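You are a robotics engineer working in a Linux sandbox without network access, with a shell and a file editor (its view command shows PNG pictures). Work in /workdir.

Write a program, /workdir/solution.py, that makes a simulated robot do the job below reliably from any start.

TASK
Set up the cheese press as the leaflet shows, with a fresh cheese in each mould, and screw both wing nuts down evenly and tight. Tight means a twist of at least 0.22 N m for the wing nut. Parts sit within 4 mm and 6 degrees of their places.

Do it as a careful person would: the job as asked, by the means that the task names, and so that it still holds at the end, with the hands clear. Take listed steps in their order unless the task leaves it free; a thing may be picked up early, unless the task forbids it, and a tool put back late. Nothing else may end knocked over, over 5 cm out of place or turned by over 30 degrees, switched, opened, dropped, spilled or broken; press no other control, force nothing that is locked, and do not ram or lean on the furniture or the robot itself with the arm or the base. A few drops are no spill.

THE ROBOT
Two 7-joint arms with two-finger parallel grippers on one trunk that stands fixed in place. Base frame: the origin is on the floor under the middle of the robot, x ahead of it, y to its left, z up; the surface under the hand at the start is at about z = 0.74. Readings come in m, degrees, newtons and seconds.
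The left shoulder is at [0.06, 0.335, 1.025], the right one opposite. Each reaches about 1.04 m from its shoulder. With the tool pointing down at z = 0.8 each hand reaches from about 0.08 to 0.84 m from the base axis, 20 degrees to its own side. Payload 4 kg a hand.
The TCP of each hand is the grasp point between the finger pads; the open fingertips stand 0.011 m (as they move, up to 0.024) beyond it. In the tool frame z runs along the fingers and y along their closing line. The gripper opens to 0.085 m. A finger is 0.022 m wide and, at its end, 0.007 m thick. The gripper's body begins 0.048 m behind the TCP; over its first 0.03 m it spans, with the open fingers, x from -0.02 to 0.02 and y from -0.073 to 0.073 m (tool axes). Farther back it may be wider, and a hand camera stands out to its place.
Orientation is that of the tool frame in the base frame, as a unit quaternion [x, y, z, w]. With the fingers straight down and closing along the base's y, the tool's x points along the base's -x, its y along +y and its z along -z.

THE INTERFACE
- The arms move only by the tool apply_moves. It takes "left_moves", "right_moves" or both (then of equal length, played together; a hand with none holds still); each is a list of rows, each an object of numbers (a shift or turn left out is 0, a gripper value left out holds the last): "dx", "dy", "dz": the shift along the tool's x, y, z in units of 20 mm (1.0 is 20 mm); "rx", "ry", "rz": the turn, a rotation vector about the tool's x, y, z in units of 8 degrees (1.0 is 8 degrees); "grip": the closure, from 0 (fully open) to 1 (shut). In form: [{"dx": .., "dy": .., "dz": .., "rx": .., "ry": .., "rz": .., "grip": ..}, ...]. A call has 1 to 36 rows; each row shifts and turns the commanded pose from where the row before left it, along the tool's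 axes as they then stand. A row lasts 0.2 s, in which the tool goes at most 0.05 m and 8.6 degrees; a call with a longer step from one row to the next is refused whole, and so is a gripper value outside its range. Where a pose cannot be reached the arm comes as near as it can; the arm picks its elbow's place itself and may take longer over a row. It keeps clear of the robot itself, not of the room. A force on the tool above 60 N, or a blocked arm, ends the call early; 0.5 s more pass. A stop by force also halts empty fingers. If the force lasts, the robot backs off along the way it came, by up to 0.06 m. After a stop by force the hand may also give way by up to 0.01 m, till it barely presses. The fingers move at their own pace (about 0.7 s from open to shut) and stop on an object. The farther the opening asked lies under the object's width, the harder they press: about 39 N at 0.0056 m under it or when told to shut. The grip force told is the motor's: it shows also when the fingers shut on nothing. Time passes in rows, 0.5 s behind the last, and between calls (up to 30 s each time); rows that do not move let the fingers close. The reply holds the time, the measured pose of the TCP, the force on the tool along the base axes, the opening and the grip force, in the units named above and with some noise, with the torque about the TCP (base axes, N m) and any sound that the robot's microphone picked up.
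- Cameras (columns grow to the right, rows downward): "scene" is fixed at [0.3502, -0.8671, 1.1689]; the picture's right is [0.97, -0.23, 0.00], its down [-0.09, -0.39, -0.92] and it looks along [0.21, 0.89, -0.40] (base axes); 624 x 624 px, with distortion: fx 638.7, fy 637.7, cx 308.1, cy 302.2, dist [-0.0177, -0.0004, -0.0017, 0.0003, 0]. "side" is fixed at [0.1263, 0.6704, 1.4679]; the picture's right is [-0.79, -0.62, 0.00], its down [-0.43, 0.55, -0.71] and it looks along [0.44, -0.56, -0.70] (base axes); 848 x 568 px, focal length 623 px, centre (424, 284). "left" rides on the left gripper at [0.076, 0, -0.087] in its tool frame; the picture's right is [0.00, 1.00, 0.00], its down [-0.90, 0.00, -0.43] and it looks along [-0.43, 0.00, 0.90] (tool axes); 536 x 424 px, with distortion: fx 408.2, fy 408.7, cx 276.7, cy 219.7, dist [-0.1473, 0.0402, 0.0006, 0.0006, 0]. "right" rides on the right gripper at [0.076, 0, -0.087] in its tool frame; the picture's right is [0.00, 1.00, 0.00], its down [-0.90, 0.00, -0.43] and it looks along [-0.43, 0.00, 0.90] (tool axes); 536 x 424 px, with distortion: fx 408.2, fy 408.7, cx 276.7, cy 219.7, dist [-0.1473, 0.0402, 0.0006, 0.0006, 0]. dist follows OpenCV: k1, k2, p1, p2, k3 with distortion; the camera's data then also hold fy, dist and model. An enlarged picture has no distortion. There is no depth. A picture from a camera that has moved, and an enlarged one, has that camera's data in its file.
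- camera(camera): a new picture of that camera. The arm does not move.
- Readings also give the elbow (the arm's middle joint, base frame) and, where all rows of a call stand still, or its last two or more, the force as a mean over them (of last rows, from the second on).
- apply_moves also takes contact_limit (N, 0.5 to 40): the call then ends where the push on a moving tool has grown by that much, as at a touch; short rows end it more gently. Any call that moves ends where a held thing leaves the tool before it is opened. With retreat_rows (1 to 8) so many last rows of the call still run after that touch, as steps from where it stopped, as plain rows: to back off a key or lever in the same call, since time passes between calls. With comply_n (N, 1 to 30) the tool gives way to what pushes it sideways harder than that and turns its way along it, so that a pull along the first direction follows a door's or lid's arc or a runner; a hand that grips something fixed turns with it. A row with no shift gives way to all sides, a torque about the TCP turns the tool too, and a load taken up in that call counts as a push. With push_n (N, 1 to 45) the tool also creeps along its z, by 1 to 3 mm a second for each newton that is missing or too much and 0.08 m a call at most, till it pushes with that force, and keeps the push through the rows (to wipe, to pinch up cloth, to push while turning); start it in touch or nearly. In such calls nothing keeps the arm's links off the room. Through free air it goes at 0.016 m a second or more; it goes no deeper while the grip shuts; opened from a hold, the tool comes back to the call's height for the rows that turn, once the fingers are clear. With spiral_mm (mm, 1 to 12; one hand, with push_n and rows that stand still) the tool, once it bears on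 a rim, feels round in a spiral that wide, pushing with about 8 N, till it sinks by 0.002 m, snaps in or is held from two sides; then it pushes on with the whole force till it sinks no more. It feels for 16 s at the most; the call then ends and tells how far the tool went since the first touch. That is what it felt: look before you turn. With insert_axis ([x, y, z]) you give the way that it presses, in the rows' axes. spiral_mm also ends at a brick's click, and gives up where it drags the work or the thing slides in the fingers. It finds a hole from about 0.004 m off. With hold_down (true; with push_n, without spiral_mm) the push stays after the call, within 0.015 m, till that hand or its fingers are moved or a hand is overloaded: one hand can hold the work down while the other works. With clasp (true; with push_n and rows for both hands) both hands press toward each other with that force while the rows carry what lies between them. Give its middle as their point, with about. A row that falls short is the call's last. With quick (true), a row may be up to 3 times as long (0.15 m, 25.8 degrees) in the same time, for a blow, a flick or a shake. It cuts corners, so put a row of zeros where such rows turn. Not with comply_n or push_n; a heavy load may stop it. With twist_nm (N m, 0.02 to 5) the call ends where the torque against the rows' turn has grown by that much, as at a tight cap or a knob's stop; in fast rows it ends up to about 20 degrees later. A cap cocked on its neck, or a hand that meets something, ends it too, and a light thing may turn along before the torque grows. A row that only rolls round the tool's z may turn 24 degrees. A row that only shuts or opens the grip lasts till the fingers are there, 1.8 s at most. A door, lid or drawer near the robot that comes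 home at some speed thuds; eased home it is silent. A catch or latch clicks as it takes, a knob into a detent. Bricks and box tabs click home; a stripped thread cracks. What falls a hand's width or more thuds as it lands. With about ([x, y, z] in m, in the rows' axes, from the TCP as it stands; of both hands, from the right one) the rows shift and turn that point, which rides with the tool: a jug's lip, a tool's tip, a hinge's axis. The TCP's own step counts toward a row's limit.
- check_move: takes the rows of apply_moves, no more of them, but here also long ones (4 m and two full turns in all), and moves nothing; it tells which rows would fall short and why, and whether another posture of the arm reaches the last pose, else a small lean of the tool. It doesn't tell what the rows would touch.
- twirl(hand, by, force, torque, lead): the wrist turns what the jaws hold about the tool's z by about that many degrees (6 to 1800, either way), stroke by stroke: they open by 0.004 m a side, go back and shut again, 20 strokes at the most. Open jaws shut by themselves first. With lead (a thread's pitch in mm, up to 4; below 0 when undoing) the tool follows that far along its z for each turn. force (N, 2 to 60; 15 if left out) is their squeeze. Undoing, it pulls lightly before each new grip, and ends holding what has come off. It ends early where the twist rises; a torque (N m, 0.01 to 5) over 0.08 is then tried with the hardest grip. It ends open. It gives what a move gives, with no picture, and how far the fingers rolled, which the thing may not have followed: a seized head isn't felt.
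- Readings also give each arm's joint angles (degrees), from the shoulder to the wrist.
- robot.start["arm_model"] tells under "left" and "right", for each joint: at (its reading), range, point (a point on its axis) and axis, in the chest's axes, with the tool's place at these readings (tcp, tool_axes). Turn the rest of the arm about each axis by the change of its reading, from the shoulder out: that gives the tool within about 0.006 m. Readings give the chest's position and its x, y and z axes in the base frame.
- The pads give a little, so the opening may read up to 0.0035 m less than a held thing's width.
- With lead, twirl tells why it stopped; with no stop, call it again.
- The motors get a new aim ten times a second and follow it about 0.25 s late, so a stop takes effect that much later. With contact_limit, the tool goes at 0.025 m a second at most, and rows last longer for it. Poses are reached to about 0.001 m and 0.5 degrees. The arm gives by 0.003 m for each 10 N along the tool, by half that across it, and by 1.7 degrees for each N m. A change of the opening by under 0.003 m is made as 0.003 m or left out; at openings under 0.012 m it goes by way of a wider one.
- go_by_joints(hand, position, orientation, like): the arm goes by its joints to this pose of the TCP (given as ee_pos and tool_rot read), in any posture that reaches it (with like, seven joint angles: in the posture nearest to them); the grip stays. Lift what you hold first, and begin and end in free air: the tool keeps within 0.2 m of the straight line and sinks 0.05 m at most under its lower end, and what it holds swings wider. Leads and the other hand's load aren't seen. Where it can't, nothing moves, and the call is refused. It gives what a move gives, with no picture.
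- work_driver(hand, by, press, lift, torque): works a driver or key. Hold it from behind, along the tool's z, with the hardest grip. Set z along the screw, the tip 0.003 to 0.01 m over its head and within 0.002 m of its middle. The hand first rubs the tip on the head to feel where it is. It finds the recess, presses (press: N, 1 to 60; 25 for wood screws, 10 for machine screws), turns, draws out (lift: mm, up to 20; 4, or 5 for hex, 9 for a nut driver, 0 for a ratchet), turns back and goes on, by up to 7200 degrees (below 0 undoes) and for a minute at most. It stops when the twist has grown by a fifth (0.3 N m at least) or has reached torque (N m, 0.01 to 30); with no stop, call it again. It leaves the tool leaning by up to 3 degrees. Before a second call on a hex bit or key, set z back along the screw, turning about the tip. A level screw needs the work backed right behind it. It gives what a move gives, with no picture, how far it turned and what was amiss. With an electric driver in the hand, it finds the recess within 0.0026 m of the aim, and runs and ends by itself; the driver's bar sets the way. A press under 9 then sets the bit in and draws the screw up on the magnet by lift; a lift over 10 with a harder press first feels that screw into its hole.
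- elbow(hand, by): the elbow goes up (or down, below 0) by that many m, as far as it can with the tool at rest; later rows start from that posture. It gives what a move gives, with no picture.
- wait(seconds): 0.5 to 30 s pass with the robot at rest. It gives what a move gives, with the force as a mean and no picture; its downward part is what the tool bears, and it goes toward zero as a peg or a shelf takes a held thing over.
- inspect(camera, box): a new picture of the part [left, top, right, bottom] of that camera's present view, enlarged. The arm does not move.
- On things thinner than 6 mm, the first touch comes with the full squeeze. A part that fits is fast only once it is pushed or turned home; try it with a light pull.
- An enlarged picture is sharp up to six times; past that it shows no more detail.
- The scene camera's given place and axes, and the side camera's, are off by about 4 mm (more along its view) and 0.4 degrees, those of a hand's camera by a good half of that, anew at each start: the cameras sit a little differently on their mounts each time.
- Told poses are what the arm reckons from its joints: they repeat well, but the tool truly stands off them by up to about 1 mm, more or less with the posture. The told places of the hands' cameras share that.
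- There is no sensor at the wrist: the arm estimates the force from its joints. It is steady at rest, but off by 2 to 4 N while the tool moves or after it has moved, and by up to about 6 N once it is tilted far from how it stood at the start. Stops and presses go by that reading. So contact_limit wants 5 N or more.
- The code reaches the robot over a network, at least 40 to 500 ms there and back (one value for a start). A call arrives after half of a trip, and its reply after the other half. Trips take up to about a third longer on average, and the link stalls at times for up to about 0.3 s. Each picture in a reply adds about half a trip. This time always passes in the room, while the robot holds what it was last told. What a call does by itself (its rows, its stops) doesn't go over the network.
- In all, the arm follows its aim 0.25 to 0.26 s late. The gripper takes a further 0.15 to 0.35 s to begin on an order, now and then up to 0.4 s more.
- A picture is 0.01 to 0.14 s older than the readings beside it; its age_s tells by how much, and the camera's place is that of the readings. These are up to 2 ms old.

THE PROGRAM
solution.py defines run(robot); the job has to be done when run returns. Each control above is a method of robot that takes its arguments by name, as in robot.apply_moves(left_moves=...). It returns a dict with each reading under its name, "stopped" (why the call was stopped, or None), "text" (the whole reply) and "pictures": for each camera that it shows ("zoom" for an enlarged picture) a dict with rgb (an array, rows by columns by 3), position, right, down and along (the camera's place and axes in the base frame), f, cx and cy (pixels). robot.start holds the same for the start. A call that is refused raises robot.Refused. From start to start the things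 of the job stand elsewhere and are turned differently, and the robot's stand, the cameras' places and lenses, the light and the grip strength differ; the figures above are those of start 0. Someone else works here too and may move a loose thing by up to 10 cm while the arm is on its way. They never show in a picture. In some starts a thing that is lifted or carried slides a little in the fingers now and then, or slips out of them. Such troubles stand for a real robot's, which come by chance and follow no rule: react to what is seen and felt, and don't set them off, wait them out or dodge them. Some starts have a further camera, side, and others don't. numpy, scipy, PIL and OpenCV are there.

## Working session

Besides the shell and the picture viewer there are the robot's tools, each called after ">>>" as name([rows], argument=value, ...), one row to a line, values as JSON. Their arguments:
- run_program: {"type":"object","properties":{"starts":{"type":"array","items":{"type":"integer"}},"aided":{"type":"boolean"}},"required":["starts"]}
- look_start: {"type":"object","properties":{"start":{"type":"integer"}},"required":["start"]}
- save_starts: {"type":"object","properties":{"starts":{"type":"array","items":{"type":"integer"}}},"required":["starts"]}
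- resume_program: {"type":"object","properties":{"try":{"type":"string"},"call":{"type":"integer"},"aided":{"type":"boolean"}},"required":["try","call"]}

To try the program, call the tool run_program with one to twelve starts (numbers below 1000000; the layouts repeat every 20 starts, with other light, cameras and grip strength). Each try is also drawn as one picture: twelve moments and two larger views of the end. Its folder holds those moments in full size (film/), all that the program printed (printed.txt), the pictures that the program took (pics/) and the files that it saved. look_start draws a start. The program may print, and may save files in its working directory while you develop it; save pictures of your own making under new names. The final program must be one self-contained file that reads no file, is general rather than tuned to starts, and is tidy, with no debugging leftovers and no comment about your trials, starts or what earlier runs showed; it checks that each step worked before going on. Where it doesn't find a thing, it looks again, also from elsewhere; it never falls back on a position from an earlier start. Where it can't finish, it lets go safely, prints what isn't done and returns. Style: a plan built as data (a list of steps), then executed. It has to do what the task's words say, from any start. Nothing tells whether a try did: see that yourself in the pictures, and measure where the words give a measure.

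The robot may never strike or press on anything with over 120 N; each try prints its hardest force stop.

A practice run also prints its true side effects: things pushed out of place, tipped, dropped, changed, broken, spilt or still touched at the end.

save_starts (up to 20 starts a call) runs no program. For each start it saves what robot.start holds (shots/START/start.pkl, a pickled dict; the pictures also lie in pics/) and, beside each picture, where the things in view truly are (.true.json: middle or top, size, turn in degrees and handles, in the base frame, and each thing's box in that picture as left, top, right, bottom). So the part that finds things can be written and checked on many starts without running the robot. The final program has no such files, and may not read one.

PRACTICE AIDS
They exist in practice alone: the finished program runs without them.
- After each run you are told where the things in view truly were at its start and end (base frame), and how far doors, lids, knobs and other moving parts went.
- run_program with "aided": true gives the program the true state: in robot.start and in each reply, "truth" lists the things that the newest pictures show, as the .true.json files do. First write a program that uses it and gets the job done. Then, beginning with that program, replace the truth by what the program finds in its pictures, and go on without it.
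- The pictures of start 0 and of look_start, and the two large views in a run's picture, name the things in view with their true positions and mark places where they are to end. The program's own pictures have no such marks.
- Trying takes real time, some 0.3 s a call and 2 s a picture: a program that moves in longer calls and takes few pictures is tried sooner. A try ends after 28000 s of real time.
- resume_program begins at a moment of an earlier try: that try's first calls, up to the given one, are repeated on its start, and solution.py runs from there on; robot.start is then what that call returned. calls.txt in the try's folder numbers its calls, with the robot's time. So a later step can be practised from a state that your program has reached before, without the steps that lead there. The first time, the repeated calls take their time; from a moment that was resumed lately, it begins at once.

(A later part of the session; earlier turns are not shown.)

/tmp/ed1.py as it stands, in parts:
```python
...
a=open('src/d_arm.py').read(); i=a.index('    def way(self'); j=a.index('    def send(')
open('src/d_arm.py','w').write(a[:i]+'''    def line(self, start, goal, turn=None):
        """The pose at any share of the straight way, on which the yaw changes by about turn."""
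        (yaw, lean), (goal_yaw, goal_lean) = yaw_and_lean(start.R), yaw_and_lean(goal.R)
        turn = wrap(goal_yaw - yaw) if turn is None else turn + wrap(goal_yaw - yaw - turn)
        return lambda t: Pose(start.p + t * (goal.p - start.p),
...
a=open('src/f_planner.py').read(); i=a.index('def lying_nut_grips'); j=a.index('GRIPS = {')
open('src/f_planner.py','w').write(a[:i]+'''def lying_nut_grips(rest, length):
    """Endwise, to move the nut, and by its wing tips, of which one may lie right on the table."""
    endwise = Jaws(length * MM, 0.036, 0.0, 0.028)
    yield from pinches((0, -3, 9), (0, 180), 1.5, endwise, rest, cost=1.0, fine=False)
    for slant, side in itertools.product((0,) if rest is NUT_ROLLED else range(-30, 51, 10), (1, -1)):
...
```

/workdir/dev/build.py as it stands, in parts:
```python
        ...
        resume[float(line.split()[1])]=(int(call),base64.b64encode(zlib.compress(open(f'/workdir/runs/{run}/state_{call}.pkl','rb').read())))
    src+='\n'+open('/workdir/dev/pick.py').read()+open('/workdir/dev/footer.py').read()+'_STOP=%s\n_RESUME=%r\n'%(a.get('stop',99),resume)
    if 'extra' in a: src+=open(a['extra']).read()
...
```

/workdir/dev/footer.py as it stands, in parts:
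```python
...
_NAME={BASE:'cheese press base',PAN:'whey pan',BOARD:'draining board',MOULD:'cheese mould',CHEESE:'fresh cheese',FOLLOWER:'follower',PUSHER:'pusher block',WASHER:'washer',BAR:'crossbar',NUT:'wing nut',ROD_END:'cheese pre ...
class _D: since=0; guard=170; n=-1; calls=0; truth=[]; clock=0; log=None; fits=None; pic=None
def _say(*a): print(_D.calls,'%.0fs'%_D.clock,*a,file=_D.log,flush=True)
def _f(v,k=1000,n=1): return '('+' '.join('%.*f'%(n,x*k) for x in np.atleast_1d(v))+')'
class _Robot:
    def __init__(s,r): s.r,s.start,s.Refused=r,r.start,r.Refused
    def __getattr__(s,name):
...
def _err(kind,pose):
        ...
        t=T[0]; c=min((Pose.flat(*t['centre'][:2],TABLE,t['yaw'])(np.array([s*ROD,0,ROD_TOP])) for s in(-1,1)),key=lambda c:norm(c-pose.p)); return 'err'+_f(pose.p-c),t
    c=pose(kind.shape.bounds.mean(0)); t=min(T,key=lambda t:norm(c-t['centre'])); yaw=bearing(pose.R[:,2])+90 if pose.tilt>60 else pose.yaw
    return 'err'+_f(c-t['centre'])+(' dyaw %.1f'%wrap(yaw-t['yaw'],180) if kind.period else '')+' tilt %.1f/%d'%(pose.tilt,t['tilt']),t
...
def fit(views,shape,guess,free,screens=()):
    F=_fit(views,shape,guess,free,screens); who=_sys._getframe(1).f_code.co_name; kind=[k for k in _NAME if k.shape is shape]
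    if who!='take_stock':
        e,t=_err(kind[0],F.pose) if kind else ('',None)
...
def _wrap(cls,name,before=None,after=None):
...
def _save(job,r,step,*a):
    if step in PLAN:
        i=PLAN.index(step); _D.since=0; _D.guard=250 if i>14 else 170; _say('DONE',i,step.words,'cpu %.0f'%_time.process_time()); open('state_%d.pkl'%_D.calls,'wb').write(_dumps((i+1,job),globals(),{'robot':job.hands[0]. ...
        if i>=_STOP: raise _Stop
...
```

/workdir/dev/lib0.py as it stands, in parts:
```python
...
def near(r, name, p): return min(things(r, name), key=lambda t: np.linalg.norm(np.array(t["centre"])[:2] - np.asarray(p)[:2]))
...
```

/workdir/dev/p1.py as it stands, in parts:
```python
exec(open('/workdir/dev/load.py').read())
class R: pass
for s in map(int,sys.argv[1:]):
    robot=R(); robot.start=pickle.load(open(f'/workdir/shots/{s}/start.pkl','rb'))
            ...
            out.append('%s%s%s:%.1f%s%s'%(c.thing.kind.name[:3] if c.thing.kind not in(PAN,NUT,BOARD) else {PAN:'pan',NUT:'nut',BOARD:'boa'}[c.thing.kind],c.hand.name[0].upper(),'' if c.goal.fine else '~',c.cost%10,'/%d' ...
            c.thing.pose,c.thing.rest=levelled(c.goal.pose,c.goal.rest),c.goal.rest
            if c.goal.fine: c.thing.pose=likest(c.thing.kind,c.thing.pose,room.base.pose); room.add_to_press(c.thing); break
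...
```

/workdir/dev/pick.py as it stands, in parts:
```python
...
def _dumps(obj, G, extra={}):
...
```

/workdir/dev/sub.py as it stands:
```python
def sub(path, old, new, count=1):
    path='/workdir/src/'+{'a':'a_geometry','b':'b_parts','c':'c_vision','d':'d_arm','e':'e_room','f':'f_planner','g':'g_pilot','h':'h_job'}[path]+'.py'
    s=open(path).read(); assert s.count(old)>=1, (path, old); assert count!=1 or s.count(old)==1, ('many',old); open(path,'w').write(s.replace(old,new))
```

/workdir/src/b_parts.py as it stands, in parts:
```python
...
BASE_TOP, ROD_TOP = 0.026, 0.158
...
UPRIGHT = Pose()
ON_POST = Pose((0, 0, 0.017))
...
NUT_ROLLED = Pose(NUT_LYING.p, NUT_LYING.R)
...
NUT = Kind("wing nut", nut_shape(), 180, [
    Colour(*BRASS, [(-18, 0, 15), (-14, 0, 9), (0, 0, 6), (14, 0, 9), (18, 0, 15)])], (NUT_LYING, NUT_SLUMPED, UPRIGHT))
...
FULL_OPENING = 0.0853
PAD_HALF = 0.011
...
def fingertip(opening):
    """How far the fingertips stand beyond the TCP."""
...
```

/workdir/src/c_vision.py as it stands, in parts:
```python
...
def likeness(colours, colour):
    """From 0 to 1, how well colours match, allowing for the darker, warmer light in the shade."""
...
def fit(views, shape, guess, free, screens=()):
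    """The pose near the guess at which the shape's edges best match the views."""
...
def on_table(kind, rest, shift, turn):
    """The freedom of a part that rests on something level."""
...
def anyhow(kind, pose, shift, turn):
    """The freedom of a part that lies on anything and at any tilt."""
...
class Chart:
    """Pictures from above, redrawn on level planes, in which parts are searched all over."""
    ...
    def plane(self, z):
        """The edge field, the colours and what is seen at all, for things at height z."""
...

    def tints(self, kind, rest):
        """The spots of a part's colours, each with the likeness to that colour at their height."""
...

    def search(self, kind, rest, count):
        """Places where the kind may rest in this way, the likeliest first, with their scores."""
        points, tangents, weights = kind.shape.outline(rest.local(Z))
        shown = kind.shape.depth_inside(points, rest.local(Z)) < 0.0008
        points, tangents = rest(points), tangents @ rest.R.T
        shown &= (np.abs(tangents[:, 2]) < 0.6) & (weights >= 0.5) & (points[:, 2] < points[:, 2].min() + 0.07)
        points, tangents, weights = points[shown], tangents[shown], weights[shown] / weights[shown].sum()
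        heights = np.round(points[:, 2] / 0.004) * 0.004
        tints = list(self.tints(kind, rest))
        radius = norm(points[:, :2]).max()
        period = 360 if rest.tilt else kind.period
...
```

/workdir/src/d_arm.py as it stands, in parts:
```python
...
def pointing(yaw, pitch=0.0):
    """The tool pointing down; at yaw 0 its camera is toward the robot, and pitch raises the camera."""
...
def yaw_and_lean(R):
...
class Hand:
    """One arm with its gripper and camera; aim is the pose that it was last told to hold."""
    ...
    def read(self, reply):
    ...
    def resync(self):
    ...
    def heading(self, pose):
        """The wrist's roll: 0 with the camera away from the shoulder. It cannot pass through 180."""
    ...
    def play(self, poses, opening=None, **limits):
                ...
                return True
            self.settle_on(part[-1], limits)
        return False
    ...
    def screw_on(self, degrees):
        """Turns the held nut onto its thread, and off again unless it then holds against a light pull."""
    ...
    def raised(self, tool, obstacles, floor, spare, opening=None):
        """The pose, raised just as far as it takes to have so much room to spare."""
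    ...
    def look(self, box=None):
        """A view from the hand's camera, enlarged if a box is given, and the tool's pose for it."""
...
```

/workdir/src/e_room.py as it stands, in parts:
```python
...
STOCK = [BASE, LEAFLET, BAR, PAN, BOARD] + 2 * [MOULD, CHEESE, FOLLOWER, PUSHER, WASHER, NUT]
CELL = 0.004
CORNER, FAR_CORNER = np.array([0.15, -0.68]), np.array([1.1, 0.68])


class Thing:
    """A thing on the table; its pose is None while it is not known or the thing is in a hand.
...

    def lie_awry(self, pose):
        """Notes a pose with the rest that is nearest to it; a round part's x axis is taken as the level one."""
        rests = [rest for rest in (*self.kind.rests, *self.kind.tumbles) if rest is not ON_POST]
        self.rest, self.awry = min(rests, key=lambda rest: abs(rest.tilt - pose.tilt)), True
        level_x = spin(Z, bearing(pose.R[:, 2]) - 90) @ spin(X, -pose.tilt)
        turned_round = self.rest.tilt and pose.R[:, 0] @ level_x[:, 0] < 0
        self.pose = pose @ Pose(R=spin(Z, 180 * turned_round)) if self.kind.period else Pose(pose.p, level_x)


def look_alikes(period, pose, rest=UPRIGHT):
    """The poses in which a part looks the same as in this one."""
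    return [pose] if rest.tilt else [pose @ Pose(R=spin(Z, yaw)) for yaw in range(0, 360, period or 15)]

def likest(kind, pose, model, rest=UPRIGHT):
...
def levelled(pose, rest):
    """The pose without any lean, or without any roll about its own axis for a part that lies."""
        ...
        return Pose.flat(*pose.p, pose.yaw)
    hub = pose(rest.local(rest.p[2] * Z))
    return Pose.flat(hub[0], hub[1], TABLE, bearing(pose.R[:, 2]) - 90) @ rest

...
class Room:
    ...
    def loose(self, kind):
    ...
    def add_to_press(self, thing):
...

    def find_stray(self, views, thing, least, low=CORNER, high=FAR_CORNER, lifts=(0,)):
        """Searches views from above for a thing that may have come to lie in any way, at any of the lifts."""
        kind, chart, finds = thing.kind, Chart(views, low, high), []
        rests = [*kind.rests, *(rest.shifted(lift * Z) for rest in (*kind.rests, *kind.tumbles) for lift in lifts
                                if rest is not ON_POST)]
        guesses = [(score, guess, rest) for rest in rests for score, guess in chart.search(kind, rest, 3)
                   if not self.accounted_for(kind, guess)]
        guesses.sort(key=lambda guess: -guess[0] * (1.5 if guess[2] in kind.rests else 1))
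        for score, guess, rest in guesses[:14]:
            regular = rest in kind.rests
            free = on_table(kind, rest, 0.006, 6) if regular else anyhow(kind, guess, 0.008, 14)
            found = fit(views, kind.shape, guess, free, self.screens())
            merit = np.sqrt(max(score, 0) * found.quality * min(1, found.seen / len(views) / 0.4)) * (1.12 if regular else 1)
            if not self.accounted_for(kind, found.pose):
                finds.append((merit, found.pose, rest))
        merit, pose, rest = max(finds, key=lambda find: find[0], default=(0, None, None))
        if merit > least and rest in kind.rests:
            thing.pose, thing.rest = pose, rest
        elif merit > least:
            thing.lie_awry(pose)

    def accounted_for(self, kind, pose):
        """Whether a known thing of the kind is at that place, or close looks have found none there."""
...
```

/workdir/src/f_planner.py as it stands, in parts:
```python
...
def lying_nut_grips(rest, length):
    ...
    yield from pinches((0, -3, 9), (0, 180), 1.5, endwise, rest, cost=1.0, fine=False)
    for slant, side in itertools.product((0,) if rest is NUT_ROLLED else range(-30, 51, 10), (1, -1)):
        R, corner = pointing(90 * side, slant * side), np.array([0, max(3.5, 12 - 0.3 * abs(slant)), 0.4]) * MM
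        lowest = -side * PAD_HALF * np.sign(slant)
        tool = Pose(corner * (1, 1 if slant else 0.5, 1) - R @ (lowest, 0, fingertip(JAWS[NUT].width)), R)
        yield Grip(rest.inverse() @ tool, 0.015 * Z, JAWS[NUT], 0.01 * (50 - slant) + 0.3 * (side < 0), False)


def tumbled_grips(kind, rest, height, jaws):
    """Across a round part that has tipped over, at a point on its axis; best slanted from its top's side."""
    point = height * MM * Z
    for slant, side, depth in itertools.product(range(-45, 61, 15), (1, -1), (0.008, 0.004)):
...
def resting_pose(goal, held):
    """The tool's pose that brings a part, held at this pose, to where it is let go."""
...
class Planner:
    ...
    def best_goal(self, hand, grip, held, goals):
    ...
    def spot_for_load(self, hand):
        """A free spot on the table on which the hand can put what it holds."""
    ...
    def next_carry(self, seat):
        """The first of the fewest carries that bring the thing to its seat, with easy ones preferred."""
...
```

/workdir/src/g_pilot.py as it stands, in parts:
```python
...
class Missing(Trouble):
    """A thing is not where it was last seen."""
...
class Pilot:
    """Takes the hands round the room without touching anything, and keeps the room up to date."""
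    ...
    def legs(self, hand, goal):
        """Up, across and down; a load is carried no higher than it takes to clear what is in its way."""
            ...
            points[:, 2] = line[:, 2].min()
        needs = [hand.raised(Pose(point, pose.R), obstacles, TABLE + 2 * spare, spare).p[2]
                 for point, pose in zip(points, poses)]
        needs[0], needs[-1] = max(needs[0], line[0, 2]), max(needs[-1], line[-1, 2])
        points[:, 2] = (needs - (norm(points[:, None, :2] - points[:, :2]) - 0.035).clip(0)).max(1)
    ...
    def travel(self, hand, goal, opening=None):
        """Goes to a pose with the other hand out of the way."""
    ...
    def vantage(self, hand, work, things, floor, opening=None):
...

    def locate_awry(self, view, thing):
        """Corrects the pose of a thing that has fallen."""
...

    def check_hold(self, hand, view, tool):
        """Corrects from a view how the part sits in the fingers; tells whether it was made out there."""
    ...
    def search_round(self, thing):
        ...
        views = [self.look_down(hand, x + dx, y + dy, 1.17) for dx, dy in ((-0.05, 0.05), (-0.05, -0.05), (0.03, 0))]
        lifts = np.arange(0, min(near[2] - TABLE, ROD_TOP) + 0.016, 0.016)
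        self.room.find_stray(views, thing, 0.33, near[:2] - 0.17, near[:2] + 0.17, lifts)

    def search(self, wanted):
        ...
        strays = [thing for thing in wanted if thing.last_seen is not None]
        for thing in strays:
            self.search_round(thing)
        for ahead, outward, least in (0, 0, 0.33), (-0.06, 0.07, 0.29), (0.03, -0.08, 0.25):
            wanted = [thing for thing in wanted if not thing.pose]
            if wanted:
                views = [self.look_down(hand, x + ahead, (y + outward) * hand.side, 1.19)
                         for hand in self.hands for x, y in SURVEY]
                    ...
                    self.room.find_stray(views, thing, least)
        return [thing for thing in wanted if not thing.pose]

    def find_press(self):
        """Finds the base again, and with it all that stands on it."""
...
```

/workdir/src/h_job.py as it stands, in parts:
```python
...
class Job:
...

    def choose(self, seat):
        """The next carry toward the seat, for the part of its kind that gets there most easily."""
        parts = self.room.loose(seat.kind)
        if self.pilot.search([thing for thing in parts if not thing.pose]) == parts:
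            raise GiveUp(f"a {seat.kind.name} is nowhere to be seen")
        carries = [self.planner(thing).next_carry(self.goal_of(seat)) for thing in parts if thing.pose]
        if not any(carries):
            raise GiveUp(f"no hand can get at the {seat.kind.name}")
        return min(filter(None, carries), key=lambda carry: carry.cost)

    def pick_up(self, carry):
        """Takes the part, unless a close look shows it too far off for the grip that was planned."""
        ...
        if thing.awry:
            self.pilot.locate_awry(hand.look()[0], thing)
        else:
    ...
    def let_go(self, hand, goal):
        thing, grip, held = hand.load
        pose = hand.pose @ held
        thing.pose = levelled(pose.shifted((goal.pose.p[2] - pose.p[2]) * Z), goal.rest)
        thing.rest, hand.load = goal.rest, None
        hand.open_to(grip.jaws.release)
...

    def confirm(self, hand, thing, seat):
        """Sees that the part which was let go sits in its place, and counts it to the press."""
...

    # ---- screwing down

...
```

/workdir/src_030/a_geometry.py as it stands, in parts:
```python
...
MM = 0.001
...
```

```bash
cd /workdir && cat > /tmp/ed2.py <<'E'
exec(open('dev/sub.py').read())
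def between(f,start,end,new):
    f='src/'+[n for n in __import__('os').listdir('src') if n.startswith(f+'_')][0]; a=open(f).read(); i=a.index(start); j=a.index(end,i); open(f,'w').write(a[:i]+new+a[j:])
open('dev/sub.py','a').write('''
def between(f,start,end,new):
    f='/workdir/src/'+[n for n in __import__('os').listdir('/workdir/src') if n.startswith(f+'_')][0]; a=open(f).read(); i=a.index(start); j=a.index(end,i); open(f,'w').write(a[:i]+new+a[j:])
''')
between('c','    def tints(','        points, tangents, weights = kind.shape.outline','''    def tints(self, kind, rest, raised):
        """The spots of a part's colours, each with the likeness to that colour at their height."""
        patches = [(colour, raised(np.array(colour.spots) * MM)) for colour in kind.colours]
        if rest in kind.tumbles:
            skin = raised(kind.shape.skin)
            patches = [(kind.colours[0], skin[skin[:, 2] >= np.quantile(skin[:, 2], 0.8)])]
        for colour, spots in patches[:1] if raised.p[2] > rest.p[2] else patches:
            _, colours, known = self.plane(np.round(spots[:, 2].mean() / 0.004) * 0.004)
            yield (likeness(colours, colour) * known).astype(np.float32), spots

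    def search(self, kind, rest, count, lift=0.0):
        """Places where the kind may rest in this way, so high over the table, with their scores."""
        tints = list(self.tints(kind, rest, rest.shifted(lift * Z)))
        rest = rest.shifted(lift * Z)
''')
sub('c','''        tints = list(self.tints(kind, rest))
''','')
sub('c','(points[:, 2] < points[:, 2].min() + 0.07)','(points[:, 2] < lift + 0.07)')
between('e','    def lie_awry(','\n\ndef look_alikes','''    def lie_awry(self, pose):
        """Notes a pose with the rest that is nearest to it, in which the part's x axis is the level one."""
        rests = [rest for rest in (*self.kind.rests, *self.kind.tumbles) if rest is not ON_POST]
        self.rest, self.awry = min(rests, key=lambda rest: abs(rest.tilt - pose.tilt)), True
        tipped = Pose(pose.p, spin(Z, bearing(pose.R[:, 2]) - 90) @ spin(X, -pose.tilt))
        self.pose = pose if not self.rest.tilt else likest(self.kind, pose, tipped) if self.kind.period else tipped
''')
sub('e','''    hub = pose(rest.local(rest.p[2] * Z))
    return Pose.flat(hub[0], hub[1], TABLE, bearing(pose.R[:, 2]) - 90) @ rest''','''    hub = pose(rest.local(rest.p[2] * Z))
    return Pose.flat(*(hub - rest.p[2] * Z), bearing(pose.R[:, 2]) - 90) @ rest''')
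between('e','    def find_stray(','    def accounted_for','''    def find_stray(self, views, thing, least, low=CORNER, high=FAR_CORNER, lifts=(0,)):
        """Searches views from above for a thing that may have come to lie in any way, at any of the lifts."""
        kind, chart, finds = thing.kind, Chart(views, low, high), []
        guesses = [(score, guess, rest, rest in kind.rests and lift in LEVELS)
                   for rest in (*kind.rests, *kind.tumbles) for lift in (lifts[:1] if rest is ON_POST else lifts)
                   for score, guess in chart.search(kind, rest, 3, lift) if not self.accounted_for(kind, guess)]
        for score, guess, rest, plain in sorted(guesses, key=lambda guess: -guess[0])[:16]:
            for awry in (False, True) if plain else (True,):
                free = anyhow(kind, guess, 0.008, 14) if awry else on_table(kind, rest, 0.006, 6)
                found = fit(views, kind.shape, guess, free, self.screens())
                merit = np.sqrt(max(score, 0) * found.quality * min(1, found.seen / len(views) / 0.4))
                if not self.accounted_for(kind, found.pose):
                    finds.append((merit if awry else 1.1 * merit, found.pose, rest, awry))
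        merit, pose, rest, awry = max(finds, key=lambda find: find[0], default=(0, None, None, None))
        if merit > least:
            thing.pose, thing.rest = pose, rest
            if awry:
                thing.lie_awry(pose)

''')
sub('e','CELL = 0.004\n','''CELL = 0.004
# The heights over the table of the faces on which a part may lie, and with those between them.
LEVELS = [height * MM for height in (0, 26, 38, 82, 88, 94, 124, 144)]
LIFTS = sorted(LEVELS + [height * MM for height in (13, 52, 67, 109, 155)])
''')
between('f','    for slant, side in itertools.product((0,) if rest is NUT_ROLLED','\n\ndef tumbled_grips','''    for slant, side in itertools.product((0,) if rest is NUT_ROLLED else range(-30, 51, 10), (1, -1)):
        R = pointing(90 * side, slant * side)
        edge, y = (-side, max(3.5, 12 - 0.3 * slant)) if slant > 0 else (side, -5 - 0.2 * slant)
        tool = Pose(np.array([0, y, 0.4]) * MM - R @ (edge * PAD_HALF, 0, fingertip(JAWS[NUT].width)), R)
        yield Grip(rest.inverse() @ tool, 0.015 * Z, JAWS[NUT], 0.01 * (50 - slant) + 0.3 * (side < 0), False)
''')
sub('g','''        needs = [hand.raised(Pose(point, pose.R), obstacles, TABLE + 2 * spare, spare).p[2]
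                 for point, pose in zip(points, poses)]
''','''        spares = np.minimum(spare, 0.007 + norm(points[:, None, :2] - points[[0, -1], :2]).min(1) / 6)
        needs = [hand.raised(Pose(point, pose.R), obstacles, TABLE + 2 * spare, least).p[2]
                 for point, pose, least in zip(points, poses, spares)]
''')
between('g','    def locate_awry(','    def check_hold(','''    def examine(self, views, thing):
        """Corrects the pose of a loose thing that may not lie as it should."""
        kind, screens = thing.kind, self.room.screens(thing)
        found = fit(views, kind.shape, thing.pose, anyhow(kind, thing.pose, 0.008, 10), screens)
        if not thing.awry:
            plain = fit(views, kind.shape, thing.pose, on_table(kind, thing.rest, 0.005, 6), screens)
            if plain.quality > min(CLEAR, found.quality / 1.25):
                return self.locate(views, thing)
        if found.quality < CONVINCING or found.doubt > 0.002:
            raise Missing(thing)
        thing.lie_awry(found.pose)

    def look_closely(self, thing, yaw=180):
        """A view of a thing from near by, taken by the empty hand that is nearer to it."""
        hand = min(self.hands, key=lambda hand: (bool(hand.load), norm(hand.shoulder - thing.pose.p)))
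        work = Pose(thing.pose.p + 0.06 * Z, pointing(yaw))
        self.travel(hand, self.vantage(hand, work, [thing], OVER_PARTS, 0.07), 0.07)
        return hand.look()[0]

''')
sub('g','''        lifts = np.arange(0, min(near[2] - TABLE, ROD_TOP) + 0.016, 0.016)
''','''        lifts = [lift for lift in LIFTS if TABLE + lift < near[2] + 0.03]
''')
sub('g','''        return [thing for thing in wanted if not thing.pose]

    def find_press''','''        for thing in strays:
            if thing.pose and thing is not self.room.base:
                self.examine([self.look_closely(thing)], thing)
        return [thing for thing in wanted if not thing.pose]

    def find_press''')
sub('g','''        self.room.find_stray(views, thing, 0.33, near[:2] - 0.17, near[:2] + 0.17, lifts)''','''        self.room.find_stray(views, thing, 0.33, near[:2] - 0.17, near[:2] + 0.17, lifts)''')
between('h','    def choose(','    def pick_up(','''    def choose(self, seat):
        """The next carry toward the seat: of a part that is in the way, or else of the one that is easiest."""
        carries = [self.planner(thing).next_carry(self.goal_of(seat)) for thing in self.room.loose(seat.kind) if thing.pose]
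        if not any(carries):
            raise GiveUp(f"no hand can get at the {seat.kind.name}")
        return min(filter(None, carries), key=lambda carry: (carry.thing.last_seen is None, carry.cost))

''')
sub('h','self.pilot.locate_awry(hand.look()[0], thing)','self.pilot.examine([hand.look()[0]], thing)')
sub('h','''        pose = hand.pose @ held
        thing.pose = levelled(pose.shifted((goal.pose.p[2] - pose.p[2]) * Z), goal.rest)
''','''        pose = levelled(hand.pose @ held, goal.rest)
        thing.pose = pose.shifted((goal.pose.p[2] - pose.p[2]) * Z)
''')
between('h','    def confirm(','    # ---- screwing down','''    def seated(self, thing, seat):
        """Counts a loose part to the press if it sits in the seat."""
        place = self.goal_of(seat).pose
        if not thing.pose or norm(level(thing.pose.p - place.p)) > 0.0035:
            return False
        turn = wrap(thing.pose.yaw - place.yaw, thing.kind.period) if thing.kind.period and not seat.swing else 0
        if abs(thing.pose.p[2] - place.p[2]) > 0.003 or max(abs(turn), thing.pose.tilt) > 5:
            return False
        thing.pose = Pose.flat(*thing.pose.p[:2], place.p[2], likest(thing.kind, thing.pose, place).yaw)
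        thing.rest, thing.awry = UPRIGHT, False
        self.room.add_to_press(thing)
        return True

    def confirm(self, hand, thing, seat):
        """Sees that the part which was let go sits in its place; if it seems not to, looks from another side too."""
        self.pilot.travel(hand, self.pilot.vantage(hand, hand.aim, [thing], TABLE))
        views, expected = [hand.look()[0]], thing.pose
        with contextlib.suppress(Missing):
            self.pilot.examine(views, thing)
            if self.seated(thing, seat):
                return
        thing.pose, thing.rest, thing.awry = expected, UPRIGHT, False
        views.append(self.pilot.look_closely(thing, hand.aim.yaw % 360 < 180 and 130 or 230))
        self.pilot.examine(views, thing)
        if not self.seated(thing, seat):
            raise Trouble(f"the {thing.kind.name} does not sit in its place")

    def fit_part(self, seat):
        """Brings a part to its seat, by way of the table if it has to be turned or to change hands."""
        for _ in range(10):
            hand = next((hand for hand in self.hands if hand.load), None)
            if hand:
                thing, grip, held = hand.load
                _, goal = self.planner(thing).best_goal(hand, grip, held, [self.goal_of(seat)])
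                if not goal or self.misses >= 4:
                    goal = self.planner(thing).spot_for_load(hand)
            else:
                parts = self.room.loose(seat.kind)
                if self.pilot.search([thing for thing in parts if not thing.pose]):
                    raise GiveUp(f"a {seat.kind.name} is nowhere to be seen")
                if any(self.seated(thing, seat) for thing in parts):
                    return
                carry = self.choose(seat)
                hand, goal, self.misses = carry.hand, carry.goal, 0
                if not self.pick_up(carry):
                    continue
            if not goal.fine:
                self.set_down(hand, goal)
                continue
            nudge = 0.001 * spin(Z, 120 * self.misses)[:, 0] * bool(self.misses)
            self.misses += 1
            goal = self.line_up(hand, goal, seat)
            self.lower(hand, goal._replace(pose=goal.pose.shifted(nudge)))
            if not seat.swing:
                return self.confirm(hand, self.let_go(hand, goal), seat)
            hand.screw_on(seat.swing)
            return self.room.add_to_press(self.let_go(hand, goal))
        raise Trouble(f"the {seat.kind.name} gets no nearer to its place")

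''')
sub('h','hand.aim.yaw % 360 < 180 and 130 or 230','130 if yaw_and_lean(hand.aim.R)[0] < 0 else 230')
E
python /tmp/ed2.py && python - <<'E'
s=open('/workdir/dev/p1.py').read()
s=s.replace("            c.thing.pose,c.thing.rest=","""            h=c.hand; h.aim=tool.shifted(APPROACH*Z); h.wrist_roll=h.heading(h.aim); h.opening=c.grip.jaws.width; h.load=Load(c.thing,c.grip,c.grip.tool.inverse()); c.thing.pose=None
            g=resting_pose(c.goal,h.load.pose).shifted(((c.goal.entry+HOVER) if c.goal.fine else .058)*Z); t2=time.time(); P=[h.aim]+sum(job.pilot.legs(h,g),[])
            assert max(norm(b.p-a.p) for a,b in zip(P,P[1:]))<.0495 and max(norm(turn_of(a.R.T@b.R)) for a,b in zip(P,P[1:]))<8.5
            out[-1]+='^%d(%d)'%(1000*(max(p.p[2] for p in P)-g.p[2]),len(P))+('[%.0fs]'%(time.time()-t2) if time.time()-t2>1.5 else ''); h.load=None; PATHS.append((s,np.array([p.p for p in P])))
            c.thing.pose,c.thing.rest=""").replace("class R: pass","class R: pass\nPATHS=[]")
open('/workdir/dev/p1.py','w').write(s)
E
(python dev/p1.py 0 1 2 3 4 5 6 7 8 9 > /tmp/pa.txt 2>&1 &) ; python dev/p1.py 10 11 12 13 14 15 16 17 18 19 > /tmp/pb.txt 2>&1; sleep 20; cat /tmp/pa.txt /tmp/pb.txt | cut -c1-420
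```

```text
0 6s panL:0.3^134(21) boaR:0.1^11(12) mouL:0.1^25(17) mouL:0.2^64(21) cheL:0.3^11(15) cheL:0.9/10^10(18) folL:0.5/10^12(14) folL:0.8/10^31(21) pusR:0.0^7(15) pusR:0.6/10^5(15) croR:2.7/20^4(12) wasR:0.5^7(12) wasR:1.5/10^4(21) nutR~:1.4/50^67(30) nutR:0.1^3(13) nutR~:1.8^108(22) nutL:0.1^3(24)
1 6s panL:0.5^124(37) boaR:0.3^123(22) mouL:0.1^43(18) mouL:0.8/10^72(23) cheL:1.0/10^10(19) cheL:1.1/10^11(18) folL:0.0^12(15) folL:0.0^10(16) pusL:0.0^3(11) pusR:0.2^4(15) croR:1.1^12(31) wasR:0.5^7(15) wasL:0.8^9(22) nutR~:2.1^14(28) nutR:0.2^2(12) nutR~:2.8^23(37) nutL:0.1^1(24)
2 6s panL:0.3^130(21) boaL:0.4^12(12) mouL:1.1/10^51(20) mouL~:2.2/30^2(11) mouL:0.1^39(13) cheL:0.4^7(16) cheL:1.1/10^11(17) folL:0.2^12(16) folL:0.0^11(16) pusR:0.0^5(17) pusR:0.6^1(16) croR:0.7^4(13) wasR:0.5^11(14) wasR:0.7^10(18) nutR~:1.5/40^39(23) nutR:0.1^3(12) nutR~:2.4^98(25) nutL:0.1^3(22)
3 5s panL:0.3^133(21) boaL:0.1^11(11) mouL:0.1^34(17) mouL:0.8/10^72(24) cheL:0.3^10(16) cheL:1.0/10^6(18) folL:0.0^13(18) folL:0.0^8(15) pusR:0.1^3(19) pusL:0.4^1(16) croR:1.6/20^7(21) wasR:0.5^7(13) wasL:1.3/10^6(19) nutR~:0.9/50^89(22) nutR:0.1^2(13) nutR~:0.9/50^92(20) nutL:0.3^1(28)
4 12s panL:0.3^132(21) boaL:0.0^12(12) mouL:0.1^114(25) mouL:0.6^59(20) cheL:0.3^61(24) cheL:1.2/10^22(22) folL:0.0^12(18) folL:0.0^12(13) pusR:0.2^5(17) pusL:0.3^3(17) croR:1.5^25(28) wasR:0.6^8(13) wasL:0.7^8(20) nutR~:1.8/20[4s]^3(14) nutR:0.2^3(12) nutR~:1.3/10^3(13) nutL~:1.9^0(15) nutL:0.1^0(24)
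5 10s panL:0.4^131(22) boaR:0.0^12(11) mouL:0.2^27(18) mouL:0.6^59(20) cheL:0.4^11(16) cheL:0.3^8(14) folL:0.4^73(25) folL:0.8/10^32(21) pusR:0.0^5(15) pusR:0.2^3(19) croR:0.7^6(17) wasR:0.5^13(11) wasR:0.9^2(17) nutR~:1.8/30^12(21) nutR:0.1^2(13) nutR~:1.4/20^3(12) nutL~:1.9^0(15) nutL:0.1^0(21)
6 6s panL:0.3^134(22) boaL:0.0^11(11) mouL:0.1^28(19) mouL:0.7/10^62(21) cheL:0.3^8(17) cheL:1.2/10^21(22) folL:0.0^10(19) folL:0.0^13(17) pusL:0.3^3(15) pusR:1.5/10^4(19) croR:1.2^11(31) wasR:0.5^9(13) wasL:0.8^7(17) nutR~:1.7/30^8(14) nutR:0.1^6(13) nutR~:1.7/30^13(26) nutL:0.1^0(22)
7 6s panL:0.3^134(22) boaL:0.2^11(12) mouL:0.4/10^32(20) mouL:0.9/10^72(24) cheL:0.7/10^11(15) cheL:0.3^9(17) folL:0.5/10^13(18) folL:0.0^11(16) pusR:0.9/10^6(16) pusL:1.0/10^1(15) croR~:1.3/7^120(18) croL:1.2^4(30) wasR:0.9/10^5(11) wasL:1.2/10^5(15) nutR~:1.2/50^18(28) nutR:1.2/20^3(13) nutR~:2.3^15(36) nutL:0.1^2(24)
8 11s panL:0.4^133(21) boaR:0.0^120(20) mouL:0.8^27(20) mouL:0.7/10^72(25) cheL:0.5^8(17) cheL:1.0/10^21(21) folL:0.2^9(18) folL:0.2^13(11) pusR:0.0^7(15) pusR:0.0^2(17) croR:0.7^2(13) wasR:0.5^10(14) wasR:0.7^2(18) nutR~:1.4/40[3s]^10(18) nutR:0.1^1(14) nutR~:1.9^3(15) nutL~:2.1^0(18) nutL:0.1^0(21)
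9 5s panL:0.4^30(14) boaR:0.3^11(11) mouR:0.4^40(18) mouL:0.7/10^72(25) cheL:0.4^11(17) cheL:1.7/20^10(18) folL:0.2^10(18) folL:0.0^12(16) pusR:0.0^3(17) pusR:0.9/10^4(15) croR:0.7^11(31) wasR:0.5^8(13) wasR:0.7^9(17) nutR~:1.4/40^7(17) nutR:0.1^3(13) nutR~:2.0/50^18(31) nutL:0.2^0(22)
10 8s panL:0.3^132(21) boaL:0.3^120(20) mouL:0.3^27(17) mouL:1.1/10^26(16) cheL:0.3^11(12) cheL:2.1/20^8(18) folL:0.1^12(16) folL:0.7/10^12(18) pusR:0.3^2(18) pusR:1.6/20^2(18) croR:0.8^3(13) wasR:0.5^6(13) wasL:0.9^9(20) nutR~:1.4/40^54(16) nutR:0.1^2(13) nutR~:3.2^18(14) nutL:0.1^0(17)
11 14s panL:0.6^134(21) boaL:0.1^121(20) mouL:0.4^28(17) mouL:1.1/10^72(24) cheL:0.3^9(16) cheL:0.3^10(16) folL:0.0^12(20) folL:0.0^11(13) pusR:0.1^7(13) pusL:0.4^5(16) croR:1.6/20^3(19) wasR:0.5^7(12) wasL:0.9^10(20) nutR~:2.2[4s]^19(35) nutR:0.1[3s]^3(12) nutR~:1.3[3s]^3(15) nutL~:2.2^0(15) nutL:0.2^0(23)
12 6s panL:0.4^131(20) boaR:0.0^12(11) mouL:0.6/10^34(17) mouL:0.7/10^26(19) cheL:0.8/10^10(18) cheL:1.7/10^23(21) folL:0.6/10^13(16) folR:0.7/10^12(13) pusR:0.0^5(16) pusR:0.0^22(20) croR~:1.7/10^125(20) croL:1.0^9(31) wasR:0.5^11(12) wasR:1.1/10^2(17) nutR~:1.0/50^18(28) nutR:0.1^3(13) nutR~:1.7/20^12(18) nutL:0.2^1(22)
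13 5s panL:0.3^134(21) boaR:0.1^11(12) mouL:0.1^34(19) mouL:0.5^42(17) cheL:0.3^10(15) cheL:0.7/10^10(13) folL:0.0^12(14) folL:0.9/10^32(21) pusR:0.0^1(19) pusR:0.6/10^1(13) croR:2.5/10^4(13) wasR:0.5^10(14) wasL:1.3/10^6(18) nutR~:1.4/30^22(14) nutR:0.1^0(13) nutR~:1.8/20^13(20) nutL:0.2^2(24)
14 10s panL:0.4^135(22) boaR:0.0^120(20) mouL:0.5^25(21) mouL:0.0^37(17) cheL:0.9/10^8(16) cheL:1.1/10^21(22) folL:0.6/10^12(18) folL:0.0^10(14) pusR:0.0^56(19) pusR:0.1^23(19) croR:1.3^12(32) wasR:0.5^7(13) wasR:1.2/10^2(16) nutR~:1.6/20^8(13) nutR:0.1^3(13) nutR~:1.7/20^114(20) nutR~:1.8^0(17) nutL:0.1^0(22)
15 6s panL:0.3^135(22) boaR:0.0^118(22) mouL:0.2^26(18) mouL:0.8/10^72(24) cheL:0.3^11(17) cheL:1.5/10^21(21) folL:0.1^13(12) folL:0.8/10^13(17) pusR:0.0^6(14) pusR:0.1^5(19) croR:1.1^40(30) wasR:0.5^12(15) wasR:1.2/10^0(20) nutR~:1.0/50^35(17) nutR:0.1^3(13) nutR~:1.4/40^5(16) nutL:0.2^0(12)
16 14s panL:0.3^132(21) boaR:0.0^11(11) mouL:0.6^112(26) mouL:1.0/10^31(17) cheL:0.4^7(16) cheL:1.0/10^21(21) folL:0.1^13(15) folL:0.0^11(17) pusR:0.0^7(14) pusR:0.1^1(19) croR:0.8^5(15) wasR:0.5^7(13) wasR:0.8^2(19) nutR~:1.0/50[4s]^134(24) nutR:0.1[3s]^3(14) nutR~:1.5^42(17) nutL~:2.0^0(14) nutL:0.2^0(26)
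17 7s panL:0.3^132(21) boaL:0.3^11(12) mouL:0.2^32(19) mouL:1.2/20^120(26) cheL:0.4^11(14) cheL:0.8^9(14) folL:0.9/10^32(23) folL:1.9/20^82(22) pusR:0.1^6(17) pusR:1.2/10^11(20) croR:0.7^11(30) wasR:0.5^7(12) wasR:0.9^9(22) nutR~:1.5/40^31(23) nutR:0.1^3(12) nutR~:1.5/40^9(18) nutL:0.1^0(17)
18 5s panL:0.3^135(21) boaL:0.7^11(14) mouL:0.4/10^25(17) mouL:0.0^58(18) cheL:1.9/20^8(26) cheL:1.1/10^14(27) folL:0.5/10^11(14) folL:0.9/10^32(30) pusR:0.9/20^2(21) pusR:1.0/20^2(18) croR~:0.8/7^2(16) croL:1.5^6(32) wasR:1.3/20^4(12) wasR:1.9/20^4(18) nutR~:0.9/50^13(17) nutR:1.6/20^4(17) nutR~:1.8^14(23) nutL:0.1^1(24)
19 5s panL:0.3^131(20) boaL:0.1^122(20) mouL:0.1^35(17) mouL:0.9/10^30(17) cheL:0.3^10(17) cheL:0.3^10(16) folL:0.0^11(11) folL:0.9/10^32(22) pusR:0.0^1(14) pusL:0.3^3(15) croR:0.9^2(15) wasR:0.5^9(14) wasL:0.9^8(20) nutR~:2.6^16(40) nutR:0.2^3(13) nutR~:2.8^4(13) nutL:0.1^0(19)
```

```bash
cd /workdir && cat > dev/chaos.py <<'E'

# own deliberate drops, to practise the recovery
import random as _rnd
_P=0.4; _KINDS=None
class _C: rng=None; armed=False; n=0
def _go(s,hand,goal,opening=None):
    if _C.rng is None: _C.rng=_rnd.Random(int(hand.robot.start['left_ee_pos'][0]*1e4)+int(hand.robot.start['pictures']['left']['rgb'].sum())%1000)
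    far=norm(level(goal.p-hand.aim.p))>.08
    if hand.load and far and (not _KINDS or hand.load.thing.kind in _KINDS) and getattr(hand.load.thing,'drops',0)<1 and _C.rng.random()<_P:
        hand.load.thing.drops=1; _C.armed=True
    try: _go0(s,hand,goal,opening)
    finally: _C.armed=False
_go0=Pilot.go; Pilot.go=_go
_send0=Hand.send
def _send(s,rows,**k):
    if _C.armed and len(rows)>5:
        _C.armed=False; n=len(rows); i=int(n*_C.rng.uniform(.1,1) if _C.rng.random()<.5 else n*_C.rng.uniform(.5,.9)); i=max(0,min(i-2,n-1))
        rows=rows[:i+5]; rows[i]['grip']=float(1-min(FULL_OPENING,s.load.grip.jaws.width+.02)/FULL_OPENING); _say('DROP',s.load.thing.kind.name,'row',i,'of',n); _D.since-=25
        try: return _send0(s,rows,**k)
        finally: s.resync()
    return _send0(s,rows,**k)
Hand.send=_send
E
cat >> dev/footer.py <<'E'
_wrap(View,'__init__',lambda s,picture,*a:setattr(s,'picture',picture))
def _stray(s,r,views,thing,*a):
    T=[t for t in _D.truth if t['name']==_NAME.get(thing.kind) and not any(o.kind is thing.kind and o is not thing and norm(o.pose(o.kind.shape.bounds.mean(0))-t['centre'])<.012 for o in s.known())]
    _say(' stray',thing.kind.name,'truly',*['%s tilt %d'%(_f(np.array(t['centre']),1000,0),t['tilt']) for t in T],'|',_err(thing.kind,thing.pose)[0]+' awry'*thing.awry if thing.pose else 'NONE','cpu %.0f'%(_time.process_time()-_D.t0))
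    if len(views)<5:
        keep=thing.pose,thing.rest,thing.awry; thing.pose=None; thing.awry=False
        open('stray_%d.pkl'%_D.calls,'wb').write(_dumps((s,thing,[(v.picture,v.camera,v.screens) for v in views],a,T),globals())); thing.pose,thing.rest,thing.awry=keep
_wrap(Room,'find_stray',lambda *a:setattr(_D,'t0',_time.process_time()),_stray)
_wrap(Hand,'settle_on',lambda s,aim,limits:_say('   short:',_D.reply['text'][-300:].replace('\n',' ')) if norm(s.pose.p-aim.p)>.006 and not limits else None)
E
sed -i "s/if who!='take_stock':/if who not in('take_stock','find_stray'):/" dev/footer.py
python - <<'E'
s=open('/workdir/dev/footer.py').read()
s=s.replace("    yaw=bearing","    yaw=bearing")
s=s.replace("c=pose(kind.shape.bounds.mean(0)); t=min","c=pose(kind.shape.bounds.mean(0)); t=min")
open('/workdir/dev/footer.py','w').write(s)
E
python dev/build.py stop=15 extra=dev/chaos.py
```

```text
(no output)
```

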